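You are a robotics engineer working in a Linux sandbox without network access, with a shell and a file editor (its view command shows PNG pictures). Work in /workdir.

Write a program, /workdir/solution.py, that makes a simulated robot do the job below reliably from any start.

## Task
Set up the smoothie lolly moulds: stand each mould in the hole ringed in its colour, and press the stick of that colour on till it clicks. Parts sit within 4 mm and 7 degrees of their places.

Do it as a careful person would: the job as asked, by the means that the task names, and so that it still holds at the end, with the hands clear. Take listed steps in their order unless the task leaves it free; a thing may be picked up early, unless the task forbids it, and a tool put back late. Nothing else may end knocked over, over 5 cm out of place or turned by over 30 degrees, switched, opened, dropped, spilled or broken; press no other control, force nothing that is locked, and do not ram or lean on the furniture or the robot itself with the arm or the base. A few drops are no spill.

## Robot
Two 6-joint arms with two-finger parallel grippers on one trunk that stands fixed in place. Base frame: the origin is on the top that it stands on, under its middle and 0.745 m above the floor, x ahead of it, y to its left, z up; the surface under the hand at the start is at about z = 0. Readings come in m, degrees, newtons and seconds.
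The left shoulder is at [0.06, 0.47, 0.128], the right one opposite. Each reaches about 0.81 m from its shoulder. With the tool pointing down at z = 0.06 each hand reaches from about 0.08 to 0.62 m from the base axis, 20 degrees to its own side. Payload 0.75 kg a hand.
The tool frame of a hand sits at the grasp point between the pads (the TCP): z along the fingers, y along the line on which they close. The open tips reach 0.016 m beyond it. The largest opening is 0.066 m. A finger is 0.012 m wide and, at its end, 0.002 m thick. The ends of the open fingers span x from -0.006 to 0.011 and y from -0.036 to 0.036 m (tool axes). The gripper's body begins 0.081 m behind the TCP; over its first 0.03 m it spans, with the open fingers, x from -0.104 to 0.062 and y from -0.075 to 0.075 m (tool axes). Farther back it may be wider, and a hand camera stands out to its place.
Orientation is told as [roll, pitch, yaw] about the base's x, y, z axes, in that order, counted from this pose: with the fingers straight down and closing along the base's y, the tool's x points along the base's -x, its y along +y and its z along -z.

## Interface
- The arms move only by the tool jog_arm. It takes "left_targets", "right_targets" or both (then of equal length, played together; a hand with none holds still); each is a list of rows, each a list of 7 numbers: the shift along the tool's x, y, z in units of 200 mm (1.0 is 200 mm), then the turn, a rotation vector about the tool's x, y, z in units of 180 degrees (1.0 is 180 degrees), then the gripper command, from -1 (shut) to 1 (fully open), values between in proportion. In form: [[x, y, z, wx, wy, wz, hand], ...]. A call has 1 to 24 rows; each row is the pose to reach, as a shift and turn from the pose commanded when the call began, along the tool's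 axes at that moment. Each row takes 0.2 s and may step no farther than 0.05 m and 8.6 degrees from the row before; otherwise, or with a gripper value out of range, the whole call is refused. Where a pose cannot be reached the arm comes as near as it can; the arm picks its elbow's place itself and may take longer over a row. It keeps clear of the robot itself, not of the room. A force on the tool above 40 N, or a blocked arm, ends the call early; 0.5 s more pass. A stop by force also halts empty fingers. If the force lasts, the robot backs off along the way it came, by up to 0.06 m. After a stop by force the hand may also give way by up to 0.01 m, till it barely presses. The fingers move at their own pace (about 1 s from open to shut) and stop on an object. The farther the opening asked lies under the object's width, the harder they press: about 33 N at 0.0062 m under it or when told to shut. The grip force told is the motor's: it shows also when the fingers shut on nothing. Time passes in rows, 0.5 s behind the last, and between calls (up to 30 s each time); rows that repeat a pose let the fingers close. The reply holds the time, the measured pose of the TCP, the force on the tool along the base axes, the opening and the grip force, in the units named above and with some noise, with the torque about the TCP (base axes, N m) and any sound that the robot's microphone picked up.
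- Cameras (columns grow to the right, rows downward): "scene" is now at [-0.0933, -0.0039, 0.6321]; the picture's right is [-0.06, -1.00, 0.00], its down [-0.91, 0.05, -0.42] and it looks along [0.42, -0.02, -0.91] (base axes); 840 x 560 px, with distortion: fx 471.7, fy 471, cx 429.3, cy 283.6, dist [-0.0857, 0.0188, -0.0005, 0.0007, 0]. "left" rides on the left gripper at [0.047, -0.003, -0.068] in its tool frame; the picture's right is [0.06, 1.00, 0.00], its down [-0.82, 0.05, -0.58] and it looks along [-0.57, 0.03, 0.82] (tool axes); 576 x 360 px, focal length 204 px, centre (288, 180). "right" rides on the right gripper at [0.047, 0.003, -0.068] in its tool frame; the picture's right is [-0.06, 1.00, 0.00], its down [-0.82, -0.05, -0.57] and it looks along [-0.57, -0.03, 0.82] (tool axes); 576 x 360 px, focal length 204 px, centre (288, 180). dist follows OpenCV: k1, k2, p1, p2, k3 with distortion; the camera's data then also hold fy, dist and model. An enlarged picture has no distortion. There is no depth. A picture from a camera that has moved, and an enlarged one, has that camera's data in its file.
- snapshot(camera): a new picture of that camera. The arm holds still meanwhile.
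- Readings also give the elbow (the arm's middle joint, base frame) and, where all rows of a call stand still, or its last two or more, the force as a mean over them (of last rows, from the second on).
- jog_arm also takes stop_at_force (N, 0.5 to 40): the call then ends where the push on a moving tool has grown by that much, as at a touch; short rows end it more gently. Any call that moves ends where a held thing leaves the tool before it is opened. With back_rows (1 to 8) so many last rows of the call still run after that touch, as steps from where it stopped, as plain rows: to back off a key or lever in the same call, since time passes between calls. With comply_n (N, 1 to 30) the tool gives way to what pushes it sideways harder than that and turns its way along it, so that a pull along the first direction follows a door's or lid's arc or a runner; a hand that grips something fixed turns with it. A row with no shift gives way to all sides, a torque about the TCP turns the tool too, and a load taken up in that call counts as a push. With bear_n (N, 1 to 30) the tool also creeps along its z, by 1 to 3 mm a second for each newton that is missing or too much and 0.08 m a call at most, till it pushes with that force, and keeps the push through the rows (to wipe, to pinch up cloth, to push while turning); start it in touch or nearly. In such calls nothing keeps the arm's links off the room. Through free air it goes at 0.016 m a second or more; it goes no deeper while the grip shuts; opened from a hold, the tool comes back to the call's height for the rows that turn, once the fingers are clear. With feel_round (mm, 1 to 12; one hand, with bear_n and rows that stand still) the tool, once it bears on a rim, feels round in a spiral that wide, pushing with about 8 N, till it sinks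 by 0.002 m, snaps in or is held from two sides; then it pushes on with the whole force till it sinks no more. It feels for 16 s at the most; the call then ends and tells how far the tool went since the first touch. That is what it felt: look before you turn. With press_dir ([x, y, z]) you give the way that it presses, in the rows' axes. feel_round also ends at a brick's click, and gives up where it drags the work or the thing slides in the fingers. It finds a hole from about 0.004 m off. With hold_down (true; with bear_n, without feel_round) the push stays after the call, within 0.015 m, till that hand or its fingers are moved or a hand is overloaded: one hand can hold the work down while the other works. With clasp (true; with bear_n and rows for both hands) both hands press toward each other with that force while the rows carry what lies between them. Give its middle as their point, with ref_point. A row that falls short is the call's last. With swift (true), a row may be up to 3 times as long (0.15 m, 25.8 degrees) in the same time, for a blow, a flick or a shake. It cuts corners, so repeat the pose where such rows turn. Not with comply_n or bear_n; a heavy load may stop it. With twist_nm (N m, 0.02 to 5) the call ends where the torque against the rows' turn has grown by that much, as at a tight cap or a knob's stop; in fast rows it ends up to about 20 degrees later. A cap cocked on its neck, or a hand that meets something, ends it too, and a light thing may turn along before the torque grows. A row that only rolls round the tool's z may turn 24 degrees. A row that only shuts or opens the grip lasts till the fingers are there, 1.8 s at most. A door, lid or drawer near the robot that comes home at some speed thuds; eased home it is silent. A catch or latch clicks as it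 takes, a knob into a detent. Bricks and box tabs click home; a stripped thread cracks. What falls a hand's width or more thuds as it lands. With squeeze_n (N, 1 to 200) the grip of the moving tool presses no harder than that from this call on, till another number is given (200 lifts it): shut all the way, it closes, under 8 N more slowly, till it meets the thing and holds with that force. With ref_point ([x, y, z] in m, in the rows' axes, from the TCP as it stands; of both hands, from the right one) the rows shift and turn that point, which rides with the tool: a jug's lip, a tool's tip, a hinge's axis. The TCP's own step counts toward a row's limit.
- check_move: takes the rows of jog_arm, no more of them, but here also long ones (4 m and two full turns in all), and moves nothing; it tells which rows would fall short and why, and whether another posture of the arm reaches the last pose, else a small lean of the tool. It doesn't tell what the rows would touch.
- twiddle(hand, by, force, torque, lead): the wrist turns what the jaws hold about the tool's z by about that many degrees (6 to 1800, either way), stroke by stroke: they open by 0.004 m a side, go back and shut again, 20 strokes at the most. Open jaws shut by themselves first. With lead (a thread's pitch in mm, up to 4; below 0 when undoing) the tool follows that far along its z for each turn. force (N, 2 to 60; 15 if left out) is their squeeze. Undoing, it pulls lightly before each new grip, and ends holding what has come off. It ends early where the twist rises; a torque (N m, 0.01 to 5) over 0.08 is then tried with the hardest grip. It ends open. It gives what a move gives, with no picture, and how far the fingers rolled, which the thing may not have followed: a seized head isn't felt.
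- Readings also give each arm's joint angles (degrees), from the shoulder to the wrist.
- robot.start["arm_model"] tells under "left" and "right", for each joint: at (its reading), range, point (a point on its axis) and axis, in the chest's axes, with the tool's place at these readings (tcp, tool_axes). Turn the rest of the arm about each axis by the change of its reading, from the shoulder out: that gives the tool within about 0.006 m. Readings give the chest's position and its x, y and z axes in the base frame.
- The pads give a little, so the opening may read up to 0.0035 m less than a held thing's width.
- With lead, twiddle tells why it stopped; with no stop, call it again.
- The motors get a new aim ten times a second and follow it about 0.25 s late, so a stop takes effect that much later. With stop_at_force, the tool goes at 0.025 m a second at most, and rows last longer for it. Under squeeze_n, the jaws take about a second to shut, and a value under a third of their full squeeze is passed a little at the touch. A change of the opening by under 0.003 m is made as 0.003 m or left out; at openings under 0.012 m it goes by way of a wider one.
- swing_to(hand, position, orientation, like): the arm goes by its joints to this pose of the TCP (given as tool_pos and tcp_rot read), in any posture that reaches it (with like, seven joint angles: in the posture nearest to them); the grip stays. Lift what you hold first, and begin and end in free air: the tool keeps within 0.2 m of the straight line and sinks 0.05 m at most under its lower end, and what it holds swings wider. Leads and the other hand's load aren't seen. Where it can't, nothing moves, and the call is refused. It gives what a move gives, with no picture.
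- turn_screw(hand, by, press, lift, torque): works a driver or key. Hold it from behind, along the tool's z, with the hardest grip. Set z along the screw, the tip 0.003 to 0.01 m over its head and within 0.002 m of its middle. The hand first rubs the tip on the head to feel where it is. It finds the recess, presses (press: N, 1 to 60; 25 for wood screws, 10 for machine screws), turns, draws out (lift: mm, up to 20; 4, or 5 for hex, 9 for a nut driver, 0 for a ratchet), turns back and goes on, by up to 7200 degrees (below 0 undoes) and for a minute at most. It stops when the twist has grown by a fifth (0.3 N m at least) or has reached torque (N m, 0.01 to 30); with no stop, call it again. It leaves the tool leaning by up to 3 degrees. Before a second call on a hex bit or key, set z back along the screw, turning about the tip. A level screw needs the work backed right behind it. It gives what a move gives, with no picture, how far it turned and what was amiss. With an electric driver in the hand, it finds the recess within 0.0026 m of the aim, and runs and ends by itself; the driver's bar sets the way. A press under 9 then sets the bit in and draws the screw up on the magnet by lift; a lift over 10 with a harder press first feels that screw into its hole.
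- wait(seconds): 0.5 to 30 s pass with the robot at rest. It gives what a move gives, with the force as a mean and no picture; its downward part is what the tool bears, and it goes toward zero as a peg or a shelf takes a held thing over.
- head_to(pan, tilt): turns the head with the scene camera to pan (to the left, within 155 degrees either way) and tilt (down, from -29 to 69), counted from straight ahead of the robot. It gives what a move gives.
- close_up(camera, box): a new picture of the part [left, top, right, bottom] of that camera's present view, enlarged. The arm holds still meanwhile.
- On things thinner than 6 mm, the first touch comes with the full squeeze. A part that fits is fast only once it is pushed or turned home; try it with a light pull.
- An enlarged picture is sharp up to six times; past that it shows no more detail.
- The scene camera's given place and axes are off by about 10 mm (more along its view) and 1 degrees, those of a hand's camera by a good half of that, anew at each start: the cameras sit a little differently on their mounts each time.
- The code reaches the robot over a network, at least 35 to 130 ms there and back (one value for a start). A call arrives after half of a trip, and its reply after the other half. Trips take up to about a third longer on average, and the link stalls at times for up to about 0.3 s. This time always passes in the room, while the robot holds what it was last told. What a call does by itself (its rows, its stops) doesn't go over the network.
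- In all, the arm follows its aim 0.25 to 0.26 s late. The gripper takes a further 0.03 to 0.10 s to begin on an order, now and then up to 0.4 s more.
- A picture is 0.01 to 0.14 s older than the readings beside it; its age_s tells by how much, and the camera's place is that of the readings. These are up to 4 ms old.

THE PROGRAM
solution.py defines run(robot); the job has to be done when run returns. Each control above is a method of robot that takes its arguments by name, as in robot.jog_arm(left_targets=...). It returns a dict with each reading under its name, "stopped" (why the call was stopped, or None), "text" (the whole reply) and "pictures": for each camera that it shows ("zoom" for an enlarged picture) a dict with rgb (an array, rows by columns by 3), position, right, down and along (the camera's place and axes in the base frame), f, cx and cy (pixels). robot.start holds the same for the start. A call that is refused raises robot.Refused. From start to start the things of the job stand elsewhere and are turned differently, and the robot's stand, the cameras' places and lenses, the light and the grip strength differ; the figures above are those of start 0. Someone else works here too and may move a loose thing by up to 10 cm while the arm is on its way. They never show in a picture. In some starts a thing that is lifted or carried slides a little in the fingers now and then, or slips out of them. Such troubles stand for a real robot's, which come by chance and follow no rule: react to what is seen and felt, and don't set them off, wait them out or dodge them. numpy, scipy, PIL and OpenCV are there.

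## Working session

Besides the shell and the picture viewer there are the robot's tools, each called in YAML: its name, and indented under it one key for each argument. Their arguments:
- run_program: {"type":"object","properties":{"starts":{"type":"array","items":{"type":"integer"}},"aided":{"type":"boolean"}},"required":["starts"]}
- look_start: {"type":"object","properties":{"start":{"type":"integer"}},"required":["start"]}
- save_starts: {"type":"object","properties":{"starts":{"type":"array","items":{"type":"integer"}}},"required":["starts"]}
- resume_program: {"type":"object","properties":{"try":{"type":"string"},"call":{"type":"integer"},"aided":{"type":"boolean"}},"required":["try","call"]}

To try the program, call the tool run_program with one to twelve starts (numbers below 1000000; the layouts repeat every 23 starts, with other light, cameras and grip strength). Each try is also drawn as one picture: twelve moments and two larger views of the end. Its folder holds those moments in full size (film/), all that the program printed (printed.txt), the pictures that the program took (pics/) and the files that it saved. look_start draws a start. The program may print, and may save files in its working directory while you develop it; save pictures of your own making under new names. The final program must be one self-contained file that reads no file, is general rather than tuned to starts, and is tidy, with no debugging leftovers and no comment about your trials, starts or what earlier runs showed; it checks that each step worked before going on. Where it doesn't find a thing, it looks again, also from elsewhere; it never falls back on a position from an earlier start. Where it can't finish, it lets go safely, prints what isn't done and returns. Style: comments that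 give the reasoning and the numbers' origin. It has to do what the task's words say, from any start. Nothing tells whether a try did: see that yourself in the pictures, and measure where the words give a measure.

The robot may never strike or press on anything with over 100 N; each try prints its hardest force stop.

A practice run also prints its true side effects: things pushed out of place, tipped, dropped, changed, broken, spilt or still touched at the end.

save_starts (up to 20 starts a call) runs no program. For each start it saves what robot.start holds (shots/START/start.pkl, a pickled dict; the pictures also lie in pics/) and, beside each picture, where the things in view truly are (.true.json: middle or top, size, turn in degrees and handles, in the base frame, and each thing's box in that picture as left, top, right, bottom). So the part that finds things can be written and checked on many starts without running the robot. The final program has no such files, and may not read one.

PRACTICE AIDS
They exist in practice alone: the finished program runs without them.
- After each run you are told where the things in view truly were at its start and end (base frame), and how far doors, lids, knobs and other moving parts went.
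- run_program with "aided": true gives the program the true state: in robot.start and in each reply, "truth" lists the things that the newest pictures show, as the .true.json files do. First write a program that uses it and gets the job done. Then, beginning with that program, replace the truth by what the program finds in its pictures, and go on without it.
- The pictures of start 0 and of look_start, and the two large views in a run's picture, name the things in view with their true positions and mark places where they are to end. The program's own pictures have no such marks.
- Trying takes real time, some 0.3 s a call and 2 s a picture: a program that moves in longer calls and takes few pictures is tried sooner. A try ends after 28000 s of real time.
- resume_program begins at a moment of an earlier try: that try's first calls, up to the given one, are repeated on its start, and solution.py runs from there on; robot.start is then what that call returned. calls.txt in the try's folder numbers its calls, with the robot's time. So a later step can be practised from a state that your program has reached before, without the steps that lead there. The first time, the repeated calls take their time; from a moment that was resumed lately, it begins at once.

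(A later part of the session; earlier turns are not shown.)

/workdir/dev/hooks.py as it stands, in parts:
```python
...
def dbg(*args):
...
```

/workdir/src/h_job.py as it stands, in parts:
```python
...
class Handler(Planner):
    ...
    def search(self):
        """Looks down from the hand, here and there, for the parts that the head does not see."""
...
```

run_program:
  starts: [1012,1013,1015,1018,1021,1023,1026,1029]
  aided: true

```text
start 1012: the program ran to its end; ended at 595 s after 426 calls; force stops 0; side effects: none; picture: runs/026_start1012/film.png
truly, at the start (base frame, m): red lolly mould middle [0.281, 0.194, 0.055], turned 123.0 degrees; orange lolly mould middle [0.097, 0.244, 0.043], turned -5.0 degrees; yellow lolly mould middle [0.34, -0.022, 0.055], turned -28.0 degrees; green lolly mould middle [0.402, 0.276, 0.043], turned 3.0 degrees; blue lolly mould middle [0.199, 0.234, 0.055], turned 123.0 degrees; purple lolly mould middle [0.288, 0.347, 0.043], turned -69.0 degrees; red lolly stick middle [0.246, -0.235, 0.076], turned -102.0 degrees; orange lolly stick middle [0.321, -0.235, 0.076], turned -79.0 degrees; yellow lolly stick middle [0.171, -0.155, 0.076], turned -86.0 degrees; green lolly stick middle [0.171, -0.235, 0.076], turned -93.0 degrees; blue lolly stick middle [0.246, -0.155, 0.076], turned -100.0 degrees; purple lolly stick middle [0.321, -0.155, 0.076], turned -77.0 degrees; lolly leaflet middle [0.514, -0.007, 0.133], turned -90.0 degrees; lolly stand middle [0.226, 0.02, 0.037], turned -90.0 degrees; grey drying board middle [0.246, 0.02, 0.039], turned -90.0 degrees
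truly, at the end (base frame, m): red lolly mould middle [0.193, 0.089, 0.061], turned 75.0 degrees; orange lolly mould middle [0.192, 0.02, 0.061], turned 3.0 degrees; yellow lolly mould middle [0.191, -0.047, 0.061], turned 44.0 degrees; green lolly mould middle [0.261, 0.089, 0.061], turned -30.0 degrees; blue lolly mould middle [0.261, 0.021, 0.061], turned 114.0 degrees; purple lolly mould middle [0.261, -0.048, 0.061], turned -133.0 degrees; red lolly stick middle [0.193, 0.089, 0.097], turned -92.0 degrees; orange lolly stick middle [0.309, -0.343, 0.026], turned 121.0 degrees; yellow lolly stick middle [0.191, -0.047, 0.097], turned -91.0 degrees; green lolly stick middle [0.261, 0.089, 0.097], turned -91.0 degrees; blue lolly stick middle [0.261, 0.021, 0.097], turned -90.0 degrees; purple lolly stick middle [0.261, -0.048, 0.097], turned -90.0 degrees; green towel middle [0.311, -0.518, 0.021], its own corners [[0.352, -0.606, 0.001], [0.276, -0.605, 0.004], [0.221, -0.576, 0.003], [0.349, -0.442, 0.002]], 21% lying open
simulated slip
simulated slip
Not done: orange stick

start 1013: the program ran to its end; ended at 705 s after 504 calls; force stops 0; side effects: none; picture: runs/026_start1013/film.png
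truly, at the start (base frame, m): red lolly mould middle [0.341, 0.072, 0.055], turned 156.0 degrees; orange lolly mould middle [0.074, 0.295, 0.043], turned -117.0 degrees; yellow lolly mould middle [0.355, 0.205, 0.055], turned -44.0 degrees; green lolly mould middle [0.302, 0.36, 0.055], turned -170.0 degrees; blue lolly mould middle [0.15, 0.256, 0.055], turned 35.0 degrees; purple lolly mould middle [0.384, 0.397, 0.043], turned -105.0 degrees; red lolly stick middle [0.246, -0.185, 0.076], turned -102.0 degrees; orange lolly stick middle [0.321, -0.185, 0.076], turned -79.0 degrees; yellow lolly stick middle [0.171, -0.105, 0.076], turned -86.0 degrees; green lolly stick middle [0.171, -0.185, 0.076], turned -93.0 degrees; blue lolly stick middle [0.246, -0.105, 0.076], turned -100.0 degrees; purple lolly stick middle [0.321, -0.105, 0.076], turned -77.0 degrees; lolly stand middle [0.226, 0.07, 0.037], turned -90.0 degrees; lolly leaflet middle [0.513, 0.124, 0.133], turned -93.0 degrees; grey drying board middle [0.246, 0.07, 0.039], turned -90.0 degrees; green towel middle [0.311, -0.468, 0.021], its own corners [[0.351, -0.557, 0.001], [0.276, -0.555, 0.004], [0.221, -0.526, 0.003], [0.349, -0.392, 0.002]], 21% lying open
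truly, at the end (base frame, m): red lolly mould middle [0.192, 0.138, 0.061], turned 168.0 degrees; orange lolly mould middle [0.193, 0.071, 0.061], turned -12.0 degrees; yellow lolly mould middle [0.191, 0.002, 0.061], turned -134.0 degrees; green lolly mould middle [0.261, 0.137, 0.061], turned 151.0 degrees; blue lolly mould middle [0.26, 0.069, 0.061], turned 18.0 degrees; purple lolly mould middle [0.26, 0.001, 0.061], turned -166.0 degrees; red lolly stick middle [0.192, 0.138, 0.097], turned -90.0 degrees; orange lolly stick middle [0.193, 0.071, 0.097], turned -90.0 degrees; yellow lolly stick middle [0.191, 0.002, 0.097], turned -91.0 degrees; green lolly stick middle [0.261, 0.137, 0.097], turned -90.0 degrees; blue lolly stick middle [0.26, 0.069, 0.097], turned 90.0 degrees; purple lolly stick middle [0.26, 0.001, 0.097], turned -90.0 degrees; green towel middle [0.311, -0.468, 0.021], its own corners [[0.351, -0.557, 0.001], [0.276, -0.555, 0.004], [0.221, -0.526, 0.003], [0.349, -0.392, 0.002]], 21% lying open
simulated slip
simulated slip
the orange stick does not sit right in the fingers
All six moulds stand in their holes, with their sticks clicked on.

start 1015: the program ran to its end; ended at 462 s after 382 calls; force stops 0; side effects: none; picture: runs/026_start1015/film.png
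truly, at the start (base frame, m): red lolly mould middle [0.337, 0.023, 0.055], turned 110.0 degrees; orange lolly mould middle [0.152, 0.326, 0.055], turned -119.0 degrees; yellow lolly mould middle [0.232, 0.169, 0.055], turned 78.0 degrees; green lolly mould middle [0.276, 0.3, 0.055], turned -173.0 degrees; blue lolly mould middle [0.135, 0.206, 0.055], turned 118.0 degrees; purple lolly mould middle [0.322, 0.37, 0.043], turned -171.0 degrees; red lolly stick middle [0.246, -0.235, 0.076], turned -102.0 degrees; orange lolly stick middle [0.321, -0.235, 0.076], turned -79.0 degrees; yellow lolly stick middle [0.171, -0.155, 0.076], turned -86.0 degrees; green lolly stick middle [0.171, -0.235, 0.076], turned -93.0 degrees; blue lolly stick middle [0.246, -0.155, 0.076], turned -100.0 degrees; purple lolly stick middle [0.321, -0.155, 0.076], turned -77.0 degrees; lolly leaflet middle [0.497, 0.079, 0.133], turned -89.0 degrees; lolly stand middle [0.226, 0.02, 0.037], turned -90.0 degrees; grey drying board middle [0.246, 0.02, 0.039], turned -90.0 degrees; green towel middle [0.311, -0.518, 0.021], its own corners [[0.351, -0.607, 0.001], [0.276, -0.605, 0.004], [0.221, -0.576, 0.003], [0.349, -0.442, 0.002]], 21% lying open
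truly, at the end (base frame, m): red lolly mould middle [0.192, 0.087, 0.061], turned 64.0 degrees; orange lolly mould middle [0.191, 0.019, 0.061], turned 168.0 degrees; yellow lolly mould middle [0.191, -0.049, 0.061], turned 2.0 degrees; green lolly mould middle [0.261, 0.089, 0.061], turned 165.0 degrees; blue lolly mould middle [0.261, 0.021, 0.061], turned 149.0 degrees; purple lolly mould middle [0.26, -0.049, 0.061], turned 135.0 degrees; red lolly stick middle [0.246, -0.235, 0.076], turned -102.0 degrees; orange lolly stick middle [0.321, -0.235, 0.076], turned -79.0 degrees; yellow lolly stick middle [0.171, -0.155, 0.076], turned -86.0 degrees; green lolly stick middle [0.261, 0.089, 0.097], turned -91.0 degrees; blue lolly stick middle [0.261, 0.02, 0.097], turned -91.0 degrees; purple lolly stick middle [0.261, -0.107, 0.054], turned -91.0 degrees; lolly stand middle [0.226, 0.02, 0.037], turned -90.0 degrees; grey drying board middle [0.246, 0.02, 0.039], turned -90.0 degrees; lolly leaflet middle [0.497, 0.079, 0.133], turned -89.0 degrees
simulated slip
the purple stick is not where it was expected
the purple stick is not where it was expected
the purple stick is not where it was expected
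  dbg("SETBACK", setback)
    ~~~^^^^^^^^^^^^^^^^^^^^
  File "solution.py", line 2067, in dbg
    if STATE["sb"].count(str(args[1])) >= 4 or len(STATE["sb"]) > 12: raise RuntimeError("dev stop: " + str(args[1]))
                                                                      ^^^^^^^^^^^^^^^^^^^^^^^^^^^^^^^^^^^^^^^^^^^^^^^
RuntimeError: dev stop: the purple stick is not where it was expected

start 1018: the program ran to its end; ended at 609 s after 407 calls; force stops 0; side effects: none; picture: runs/026_start1018/film.png
truly, at the start (base frame, m): red lolly mould middle [0.332, -0.046, 0.055], turned -175.0 degrees; orange lolly mould middle [0.082, 0.283, 0.043], turned 75.0 degrees; yellow lolly mould middle [0.246, 0.2, 0.055], turned -90.0 degrees; green lolly mould middle [0.391, 0.348, 0.043], turned -94.0 degrees; blue lolly mould middle [0.183, 0.227, 0.055], turned -93.0 degrees; purple lolly mould middle [0.392, 0.278, 0.043], turned -162.0 degrees; red lolly stick middle [0.246, -0.235, 0.076], turned -102.0 degrees; orange lolly stick middle [0.321, -0.235, 0.076], turned -79.0 degrees; yellow lolly stick middle [0.171, -0.155, 0.076], turned -86.0 degrees; green lolly stick middle [0.171, -0.235, 0.076], turned -93.0 degrees; blue lolly stick middle [0.246, -0.155, 0.076], turned -100.0 degrees; purple lolly stick middle [0.321, -0.155, 0.076], turned -77.0 degrees; lolly stand middle [0.226, 0.02, 0.037], turned -90.0 degrees; grey drying board middle [0.246, 0.02, 0.039], turned -90.0 degrees; lolly leaflet middle [0.518, -0.05, 0.133], turned -94.0 degrees
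truly, at the end (base frame, m): red lolly mould middle [0.192, 0.089, 0.061], turned 130.0 degrees; orange lolly mould middle [0.193, 0.019, 0.061], turned 105.0 degrees; yellow lolly mould middle [0.192, -0.048, 0.061], turned -178.0 degrees; green lolly mould middle [0.26, 0.087, 0.061], turned -123.0 degrees; blue lolly mould middle [0.259, 0.019, 0.061], turned -104.0 degrees; purple lolly mould middle [0.26, -0.049, 0.061], turned 159.0 degrees; red lolly stick middle [0.192, 0.089, 0.097], turned -90.0 degrees; orange lolly stick middle [0.311, -0.109, 0.061], turned -79.0 degrees; yellow lolly stick middle [0.192, -0.048, 0.097], turned -90.0 degrees; green lolly stick middle [0.26, 0.087, 0.097], turned -90.0 degrees; blue lolly stick middle [0.259, 0.019, 0.097], turned -90.0 degrees; purple lolly stick middle [0.26, -0.049, 0.097], turned -89.0 degrees; green towel middle [0.311, -0.518, 0.021], its own corners [[0.351, -0.607, 0.001], [0.276, -0.605, 0.004], [0.221, -0.576, 0.003], [0.349, -0.442, 0.002]], 21% lying open
simulated slip
simulated slip
Not done: orange stick

start 1021: the program ran to its end; ended at 567 s after 398 calls; force stops 0; side effects: none; picture: runs/026_start1021/film.png
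truly, at the start (base frame, m): red lolly mould middle [0.393, 0.067, 0.055], turned -141.0 degrees; orange lolly mould middle [0.144, 0.205, 0.043], turned -7.0 degrees; yellow lolly mould middle [0.296, 0.15, 0.055], turned -90.0 degrees; green lolly mould middle [0.455, 0.271, 0.043], turned -46.0 degrees; blue lolly mould middle [0.224, 0.173, 0.055], turned -154.0 degrees; purple lolly mould middle [0.388, 0.232, 0.055], turned 81.0 degrees; red lolly stick middle [0.296, -0.285, 0.076], turned -102.0 degrees; orange lolly stick middle [0.371, -0.285, 0.076], turned -79.0 degrees; yellow lolly stick middle [0.221, -0.205, 0.076], turned -86.0 degrees; green lolly stick middle [0.221, -0.285, 0.076], turned -93.0 degrees; blue lolly stick middle [0.296, -0.205, 0.076], turned -100.0 degrees; purple lolly stick middle [0.371, -0.205, 0.076], turned -77.0 degrees; lolly stand middle [0.276, -0.03, 0.037], turned -90.0 degrees; grey drying board middle [0.296, -0.03, 0.039], turned -90.0 degrees; lolly leaflet middle [0.561, -0.046, 0.133], turned -91.0 degrees; green towel middle [0.361, -0.568, 0.021], its own corners [[0.401, -0.657, 0.001], [0.326, -0.655, 0.004], [0.271, -0.626, 0.003], [0.399, -0.492, 0.002]], 21% lying open
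truly, at the end (base frame, m): red lolly mould middle [0.243, 0.038, 0.061], turned -125.0 degrees; orange lolly mould middle [0.243, -0.029, 0.061], turned -13.0 degrees; yellow lolly mould middle [0.242, -0.099, 0.061], turned -134.0 degrees; green lolly mould middle [0.311, 0.038, 0.061], turned -77.0 degrees; blue lolly mould middle [0.311, -0.029, 0.061], turned -152.0 degrees; purple lolly mould middle [0.311, -0.097, 0.061], turned 43.0 degrees; red lolly stick middle [0.088, -0.025, 0.026], turned 64.0 degrees; orange lolly stick middle [0.243, -0.029, 0.097], turned -90.0 degrees; yellow lolly stick middle [0.242, -0.099, 0.097], turned -90.0 degrees; green lolly stick middle [0.311, 0.038, 0.097], turned -90.0 degrees; blue lolly stick middle [0.311, -0.029, 0.097], turned -90.0 degrees; purple lolly stick middle [0.311, -0.097, 0.097], turned -90.0 degrees; green towel middle [0.361, -0.568, 0.021], its own corners [[0.401, -0.657, 0.001], [0.326, -0.655, 0.004], [0.271, -0.626, 0.003], [0.399, -0.492, 0.002]], 21% lying open
simulated slip
simulated slip
Not done: red stick

start 1023: the program ran to its end; ended at 546 s after 384 calls; force stops 0; side effects: none; picture: runs/026_start1023/film.png
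truly, at the start (base frame, m): red lolly mould middle [0.383, -0.113, 0.055], turned 6.0 degrees; orange lolly mould middle [0.124, 0.108, 0.043], turned -115.0 degrees; yellow lolly mould middle [0.311, 0.072, 0.055], turned -121.0 degrees; green lolly mould middle [0.415, 0.176, 0.055], turned 171.0 degrees; blue lolly mould middle [0.199, 0.046, 0.055], turned 95.0 degrees; purple lolly mould middle [0.331, 0.174, 0.055], turned -69.0 degrees; red lolly stick middle [0.296, -0.385, 0.076], turned -102.0 degrees; orange lolly stick middle [0.371, -0.385, 0.076], turned -79.0 degrees; yellow lolly stick middle [0.221, -0.305, 0.076], turned -86.0 degrees; green lolly stick middle [0.221, -0.385, 0.076], turned -93.0 degrees; blue lolly stick middle [0.296, -0.305, 0.076], turned -100.0 degrees; purple lolly stick middle [0.371, -0.305, 0.076], turned -77.0 degrees; green towel middle [0.361, -0.668, 0.021], its own corners [[0.401, -0.757, 0.001], [0.326, -0.755, 0.004], [0.271, -0.726, 0.003], [0.399, -0.592, 0.002]], 21% lying open; grey drying board middle [0.296, -0.13, 0.039], turned -90.0 degrees; lolly stand middle [0.276, -0.13, 0.037], turned -90.0 degrees
truly, at the end (base frame, m): red lolly mould middle [0.242, -0.061, 0.061], turned 5.0 degrees; orange lolly mould middle [0.243, -0.131, 0.061], turned -69.0 degrees; yellow lolly mould middle [0.241, -0.199, 0.061], turned -141.0 degrees; green lolly mould middle [0.311, -0.063, 0.061], turned 156.0 degrees; blue lolly mould middle [0.311, -0.129, 0.061], turned 15.0 degrees; purple lolly mould middle [0.31, -0.198, 0.061], turned 172.0 degrees; red lolly stick middle [0.242, -0.061, 0.097], turned -90.0 degrees; orange lolly stick middle [0.243, -0.131, 0.097], turned 90.0 degrees; yellow lolly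 stick middle [0.221, -0.305, 0.076], turned -86.0 degrees; green lolly stick middle [0.272, -0.224, 0.086], turned 11.0 degrees; blue lolly stick middle [0.311, -0.129, 0.097], turned -91.0 degrees; purple lolly stick middle [0.31, -0.198, 0.097], turned -90.0 degrees; green towel middle [0.361, -0.668, 0.021], its own corners [[0.401, -0.757, 0.001], [0.326, -0.755, 0.004], [0.271, -0.726, 0.003], [0.399, -0.592, 0.002]], 21% lying open; grey drying board middle [0.296, -0.13, 0.039], turned -90.0 degrees; lolly stand middle [0.276, -0.13, 0.037], turned -90.0 degrees
simulated slip
Not done: green stick, yellow stick

start 1026: the program ran to its end; ended at 608 s after 433 calls; force stops 0; side effects: none; picture: runs/026_start1026/film.png
truly, at the start (base frame, m): red lolly mould middle [0.284, 0.157, 0.055], turned 165.0 degrees; orange lolly mould middle [0.156, 0.295, 0.043], turned -165.0 degrees; yellow lolly mould middle [0.35, -0.021, 0.055], turned -31.0 degrees; green lolly mould middle [0.395, 0.291, 0.043], turned 145.0 degrees; blue lolly mould middle [0.171, 0.17, 0.055], turned 22.0 degrees; purple lolly mould middle [0.305, 0.309, 0.043], turned -151.0 degrees; red lolly stick middle [0.246, -0.285, 0.076], turned -102.0 degrees; orange lolly stick middle [0.321, -0.285, 0.076], turned -79.0 degrees; yellow lolly stick middle [0.171, -0.205, 0.076], turned -86.0 degrees; green lolly stick middle [0.171, -0.285, 0.076], turned -93.0 degrees; blue lolly stick middle [0.246, -0.205, 0.076], turned -100.0 degrees; purple lolly stick middle [0.321, -0.205, 0.076], turned -77.0 degrees; lolly leaflet middle [0.516, -0.037, 0.133], turned -94.0 degrees; lolly stand middle [0.226, -0.03, 0.037], turned -90.0 degrees; grey drying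 board middle [0.246, -0.03, 0.039], turned -90.0 degrees
truly, at the end (base frame, m): red lolly mould middle [0.192, 0.039, 0.061], turned 91.0 degrees; orange lolly mould middle [0.191, -0.029, 0.061], turned -166.0 degrees; yellow lolly mould middle [0.192, -0.098, 0.061], turned -1.0 degrees; green lolly mould middle [0.261, 0.039, 0.061], turned 108.0 degrees; blue lolly mould middle [0.261, -0.029, 0.061], turned 40.0 degrees; purple lolly mould middle [0.261, -0.099, 0.061], turned 131.0 degrees; red lolly stick middle [0.192, 0.039, 0.097], turned -90.0 degrees; orange lolly stick middle [0.191, -0.029, 0.098], turned -84.0 degrees; yellow lolly stick middle [0.192, -0.098, 0.097], turned -90.0 degrees; green lolly stick middle [0.261, 0.039, 0.097], turned -91.0 degrees; blue lolly stick middle [0.261, -0.029, 0.097], turned -90.0 degrees; purple lolly stick middle [0.328, -0.145, 0.038], turned 26.0 degrees; green towel middle [0.311, -0.568, 0.021], its own corners [[0.352, -0.656, 0.001], [0.276, -0.655, 0.004], [0.221, -0.626, 0.003], [0.349, -0.492, 0.002]], 21% lying open
simulated slip
simulated slip
Not done: orange mould, purple stick, orange stick

start 1029: the program ran to its end; ended at 610 s after 440 calls; force stops 0; side effects: none; picture: runs/026_start1029/film.png
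truly, at the start (base frame, m): red lolly mould middle [0.317, 0.237, 0.055], turned -1.0 degrees; orange lolly mould middle [0.283, 0.404, 0.043], turned -24.0 degrees; yellow lolly mould middle [0.403, 0.11, 0.055], turned 40.0 degrees; green lolly mould middle [0.364, 0.299, 0.055], turned 75.0 degrees; blue lolly mould middle [0.196, 0.264, 0.055], turned -104.0 degrees; purple lolly mould middle [0.448, 0.343, 0.043], turned 141.0 degrees; red lolly stick middle [0.296, -0.185, 0.076], turned -102.0 degrees; orange lolly stick middle [0.371, -0.185, 0.076], turned -79.0 degrees; yellow lolly stick middle [0.221, -0.105, 0.076], turned -86.0 degrees; green lolly stick middle [0.221, -0.185, 0.076], turned -93.0 degrees; blue lolly stick middle [0.296, -0.105, 0.076], turned -100.0 degrees; purple lolly stick middle [0.371, -0.105, 0.076], turned -77.0 degrees; lolly stand middle [0.276, 0.07, 0.037], turned -90.0 degrees; grey drying board middle [0.296, 0.07, 0.039], turned -90.0 degrees; lolly leaflet middle [0.567, 0.042, 0.133], turned -88.0 degrees; green towel middle [0.361, -0.468, 0.021], its own corners [[0.401, -0.557, 0.001], [0.326, -0.555, 0.004], [0.271, -0.526, 0.003], [0.399, -0.392, 0.002]], 21% lying open
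truly, at the end (base frame, m): red lolly mould middle [0.243, 0.139, 0.061], turned 8.0 degrees; orange lolly mould middle [0.243, 0.07, 0.061], turned -51.0 degrees; yellow lolly mould middle [0.243, 0.002, 0.061], turned 41.0 degrees; green lolly mould middle [0.311, 0.138, 0.061], turned 62.0 degrees; blue lolly mould middle [0.31, 0.07, 0.061], turned -83.0 degrees; purple lolly mould middle [0.311, 0.003, 0.061], turned 94.0 degrees; red lolly stick middle [0.243, 0.139, 0.097], turned -91.0 degrees; orange lolly stick middle [0.243, 0.07, 0.097], turned -91.0 degrees; yellow lolly stick middle [0.243, 0.002, 0.097], turned -90.0 degrees; green lolly stick middle [0.311, 0.138, 0.097], turned -90.0 degrees; blue lolly stick middle [0.31, 0.07, 0.097], turned -90.0 degrees; purple lolly stick middle [0.311, 0.003, 0.097], turned -90.0 degrees; green towel middle [0.361, -0.468, 0.021], its own corners [[0.401, -0.557, 0.001], [0.326, -0.555, 0.004], [0.271, -0.526, 0.003], [0.399, -0.392, 0.002]], 21% lying open
simulated slip
simulated slip
All six moulds stand in their holes, with their sticks clicked on.
```

```bash
cd /workdir; cat > dev/drops.sh <<'E'
# per dropped part: what was seen and done
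for d in /workdir/runs/0$1_start*; do echo "== ${d##*start}"; python3 - $d <<'P'
import sys,re
cols=[];last=None;k=0
for l in open(sys.argv[1]+'/dbg.txt'):
    m=re.search(r'DROPPED (\w+-\w+).*centre.: (\[[^]]*\]).*tilt.: (\d+)',l)
    if m: cols.append(m[1]); print('DROP',l.split()[0],m[1],m[2],m[3]); continue
    if 'simulated' in l or not cols: continue
    if re.search('EVENT|SETBACK|MOVED',l) or (any(c.split('-')[0] in l for c in cols) and re.search(r'locate|carry|(confirm|spot|hold).* q0\.[0-6]',l)):
        s=re.sub(r' +',' ',re.sub(r'TRUE-err','E',re.sub(r' p\d+','',l.strip())))[:125]; key=re.sub(r'[-\d.\s]','',s)
        if key!=last: print('  ',s)
        last=key
P
done
E
bash dev/drops.sh 26 | head -120
```

```text
== 1012
DROP [297 purple-stick [0.279, -0.073, 0.115] 0
   [312] locate purple-stick q0.86 n166 tilt0.2 E[-0.3 0.4 0.4] t0 0.01914 1
   [312] carry purple-stick right 0.4156 [283.8 -62.2 146.9] h-253/l12.0 [266.3 -41.2 104.4] h0/l180.0
   [314] spot purple-stick q0.69 n59 d[ 0.4 -0.1 0.2] tilt0.2 E[0.1 0.3 0.6] t0
   [372] EVENT jog_arm None thud
DROP [374 orange-stick [0.309, -0.343, 0.026] 108
   [390] locate orange-stick q0.81 n235 tilt122.6 E[-0.5 -0.3 1.1] t108 0.02618 7
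== 1013
DROP [275 blue-stick [0.224, -0.033, 0.078] 79
   [296] locate blue-stick q0.73 n181 tilt79.5 E[-4.9 1.3 7.9] t79 0.01349 2
   [296] carry blue-stick right 1.064 [219.5 -65.5 100.4] h-259/l35.0 [254.2 68. 104.2] h0/l180.0
   [298] spot blue-stick q0.68 n71 d[ 5.1 -5.4 -4.1] tilt80.2 E[ 0.1 -4.1 4. ] t79
DROP [414 orange-stick [0.307, -0.148, 0.13] 0
   [417] hold orange-stick q0.13 n13 d[-0.3 -0.2 -0.1] tilt1.8 E[-0.1 0.1 25.5] t0 [10.9 0.4 19.3] h90/l-23.9
   [417] SETBACK the orange stick does not sit right in the fingers
   [419] MOVED orange lolly stick jog_arm [0.307, -0.147, 0.193] 0 -81 -> [0.308, -0.146, 0.13] 0 -76
   [435] locate orange-stick q0.84 n202 tilt2.4 E[ 3. -1.6 -6.5] t0 0.01605 6
   [435] carry orange-stick right 3.138 [ 305.7 -146.9 156. ] h-256/l36.0 [186.3 67.9 104.6] h0/l180.0
   [437] spot orange-stick q0.69 n73 d[-4.3 3.7 3.5] tilt2.4 E[-1.3 2.2 -2.9] t0
   [450] hold orange-stick q0.64 n77 d[ 0.1 -0.1 -0.1] tilt1.0 E[-0.8 -0. 0.7] t2 [15. -0.1 17.7] h90/l35.6
== 1015
DROP [294 purple-stick [0.261, -0.107, 0.054] 42
   [313] locate purple-stick q0.69 n71 tilt69.0 E[-7.2 60.2 27.7] t42 0.002648 2
   [316] carry purple-stick right 6.171 [226.4 -47.1 101.8] h-10/l0.0 [ 320.1 -159.5 83.5] h-30/l-180.0
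   [319] spot purple-stick q0.28 n13 d[ 2.1 -2.2 -0. ] tilt69.0 E[-5. 58.5 27.7] t42
   [319] SETBACK the purple stick is not where it was expected
   [331] confirm purple-stick q0.68 n73 d[ 0.1 0. -0.2] tilt69.1 E[-7. 60.3 27.5] t42
   [337] carry purple-stick right 7.804 [226.3 -47. 101.8] h-9/l0.0 [ 320.1 -159.5 83.5] h-30/l-180.0
   [340] spot purple-stick q0.29 n13 d[ 2.1 -2.4 0. ] tilt69.1 E[-5. 58.4 27.7] t42
   [340] SETBACK the purple stick is not where it was expected
   [352] confirm purple-stick q0.68 n73 d[ 0.1 -0. -0.2] tilt69.2 E[-7.1 60.3 27.5] t42
   [358] carry purple-stick right 3.759 [223.6 -46.5 102.1] h-189/l15.0 [ 170.3 -240. 83.6] h-60/l180.0
   [361] spot purple-stick q0.09 n4 d[-3.5 0.7 0.1] tilt69.2 E[-10.9 60.3 27.8] t42
   [361] SETBACK the purple stick is not where it was expected
   [373] confirm purple-stick q0.67 n72 d[ 0.1 -0. -0.2] tilt69.4 E[-7.1 60.3 27.5] t42
   [379] carry purple-stick right 5.359 [223.5 -46.5 102. ] h-190/l15.0 [ 170.3 -240. 83.6] h-60/l180.0
   [382] spot purple-stick q0.00 n0 d[0. 0. 0.] tilt69.4 E[-7.2 60.3 27.7] t42
   dbg("SETBACK", setback)
== 1018
DROP [245 blue-stick [0.261, 0.013, 0.103] 2
   [252] confirm blue-mould q0.40 n88 d[ 0.2 1. -0.1] tilt0.3 E[-0.2 -0.2 -0.2] t0
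   [266] locate blue-stick q0.75 n137 tilt1.8 E[ 0.5 0.3 -0.6] t2 0.01348 1
   [267] carry blue-stick left 0.2398 [269.3 14. 133.4] h-90/l0.0 [267.6 23. 103.9] h-0/l180.0
   [272] spot blue-stick q0.56 n49 d[ 0.6 -0.1 0.5] tilt1.7 E[0.2 0.6 0.3] t2
DROP [355 orange-stick [0.312, -0.109, 0.061] 147
   [374] locate orange-stick q0.61 n107 tilt33.1 E[ -0.2 10. -19. ] t147 0.005975 8
   [407] confirm orange-stick q0.62 n109 d[-0.1 0.1 0. ] tilt33.1 E[ 0.6 10.1 -19. ] t147
== 1021
DROP [271 purple-stick [0.371, -0.206, 0.076] 0
   [285] locate purple-stick q0.93 n165 tilt0.0 E[ 0.2 -0.2 -0.6] t0 0.03192 2
   [285] carry purple-stick right 0.5952 [ 374.5 -213.6 106.9] h-256/l12.0 [ 314.3 -107.1 104.2] h-0/l180.0
   [300] hold purple-stick q0.68 n56 d[-0. 0. 0.1] tilt0.2 E[-0.6 0.6 0.5] t0 [ 7.4 0.1 19.8] h-270/l-12.1
DROP [323 red-stick [0.088, -0.025, 0.026] 108
   [339] locate red-stick q0.86 n233 tilt108.6 E[ 0.5 -0. -2.6] t108 0.03405 2
== 1023
DROP [236 green-stick [0.273, -0.22, 0.087] 96
   [256] locate green-stick q0.90 n209 tilt97.0 E[-1.4 0.3 2.5] t96 0.0189 3
== 1026
DROP [293 purple-stick [0.328, -0.145, 0.038] 108
   [308] locate purple-stick q0.83 n124 tilt108.5 E[-7.5 1.8 11. ] t108 0.01249 1
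DROP [357 orange-stick [0.191, -0.029, 0.098] 0
   [367] confirm orange-mould q0.30 n69 d[ 1.7 -0.1 0.1] tilt30.7 E[21.9 6.6 6.1] t0
   [378] locate orange-stick q0.77 n121 tilt0.4 E[-0.3 -0. 1.1] t0 0.0118 3
   [387] locate orange-mould q0.57 n54 tilt85.1 E[-262.5 594.2 -43. ] t0 0.001175 10
   [421] confirm orange-mould q0.46 n65 d[ 1. 0. -0.] tilt85.3 E[-261.5 594.1 -42.9] t0
   [433] locate orange-mould q0.63 n62 tilt85.2 E[-271.1 594.2 -43. ] t0 0.001706 10
== 1029
DROP [224 green-stick [0.316, 0.078, 0.103] 3
   [241] locate green-stick q0.86 n149 tilt2.4 E[ 2.9 1. -3.4] t3 0.02485 2
   [242] carry green-stick left 0.06556 [326.4 91.8 130.5] h-84/l0.0 [317.3 151.5 103.9] h-0/l180.0
   [261] hold green-stick q0.69 n54 d[-0. -0. 0.2] tilt0.2 E[-0.5 -0. 0.4] t1 [ 1.7 0.1 20.4] h-90/l-2.2
DROP [367 orange-stick [0.334, -0.102, 0.13] 0
   [383] locate orange-stick q0.83 n215 tilt2.1 E[ 3.3 -1. -5.4] t0 0.01721 6
   [383] carry orange-stick right 2.933 [344.8 -87.1 157.1] h-257/l36.0 [250.1 84.5 103.6] h-0/l180.0
   [395] hold orange-stick q0.65 n94 d[ 0.2 -0.1 -0.2] tilt1.4 E[-0.1 -0.5 -0.2] t1 [15.9 0.1 18.7] h-270/l-35.2
```

```bash
cd /workdir; python3 - <<'E'
import glob,re,numpy as np
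T=[];Fa=[]
for f in glob.glob('runs/02[56]_start*/dbg.txt')+glob.glob('runs/01[678]_start*/dbg.txt'):
    for l in open(f):
        m=re.search(r'locate (\S+) q(\S+) n(\d+) tilt(\S+) TRUE-err\[([^]]*)\] t(\d+) (\S+)',l)
        if m and float(m[2])>=.55 and int(m[3])>=40:
            e=np.linalg.norm(np.array(m[5].split(),float)); q=float(m[2])
            (T if e<16 and abs(float(m[4])-int(m[6]))<16 else Fa).append((round(float(m[7]),4),q,int(m[3]),m[1],int(m[6]),f.split('/')[1][1:]))
print(len(T),sorted(T)[:10]); print(sorted(set(Fa)))
E
sed -n '/\[357/,/\[388/p' runs/026_start1026/dbg.txt | grep orange | cut -c1-120
```

```text
445 [(0.0045, 0.66, 52, 'green-mould', 85, '17_start82'), (0.0084, 0.61, 136, 'blue-stick', 114, '18_start114'), (0.0091, 0.78, 183, 'purple-mould', 85, '18_start94'), (0.0092, 0.56, 191, 'orange-stick', 111, '18_start97'), (0.0103, 0.78, 135, 'orange-stick', 0, '25_start1097'), (0.0108, 0.71, 163, 'purple-mould', 91, '18_start94'), (0.0109, 0.86, 145, 'green-mould', 85, '17_start91'), (0.0118, 0.77, 121, 'orange-stick', 0, '26_start1026'), (0.012, 0.74, 178, 'purple-mould', 85, '18_start104'), (0.0123, 0.72, 166, 'orange-mould', 85, '18_start110')]
[(0.0012, 0.57, 54, 'orange-mould', 0, '26_start1026'), (0.0017, 0.63, 62, 'orange-mould', 0, '26_start1026'), (0.0026, 0.69, 71, 'purple-stick', 42, '26_start1015'), (0.0051, 0.62, 55, 'purple-stick', 1, '18_start106'), (0.0053, 0.57, 93, 'red-stick', 50, '18_start104'), (0.006, 0.61, 107, 'orange-stick', 147, '26_start1018'), (0.0081, 0.6, 76, 'purple-stick', 108, '18_start103'), (0.0111, 0.67, 83, 'purple-stick', 108, '18_start103'), (0.0115, 0.68, 85, 'purple-stick', 108, '18_start103'), (0.0163, 0.68, 172, 'purple-stick', 107, '18_start92')]
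[357 p107] DROPPED orange-stick [183.7 -21.1 224.4] h-270/l23.6 {'name': 'orange lolly stick', 'centre': [0.191, -0.029,
[367 p114] confirm orange-mould q0.30 n69 d[ 1.7 -0.1  0.1] tilt30.7 TRUE-err[21.9  6.6  6.1] t0
[378 p125] locate orange-stick q0.77 n121 tilt0.4 TRUE-err[-0.3 -0.   1.1] t0 0.0118 3
[379 p126] confirm orange-mould q1.00 n10 d[-0.2  1.  -0. ] tilt0.6 TRUE-err[ 0.1 -0.5 -0. ] t0
[387 p134] locate orange-mould q0.57 n54 tilt85.1 TRUE-err[-262.5  594.2  -43. ] t0 0.001175 10
[421 p147] confirm orange-mould q0.46 n65 d[ 1.  0. -0.] tilt85.3 TRUE-err[-261.5  594.1  -42.9] t0
[424 p150] confirm orange-stick q0.75 n119 d[ 0. -0. -0.] tilt0.7 TRUE-err[-0.3  0.   1.1] t0
[425 p151] confirm orange-mould q0.46 n65 d[-0.2 -0.  -0. ] tilt85.4 TRUE-err[-262.7  594.   -42.8] t0
[433 p159] locate orange-mould q0.63 n62 tilt85.2 TRUE-err[-271.1  594.2  -43. ] t0 0.001706 10
```

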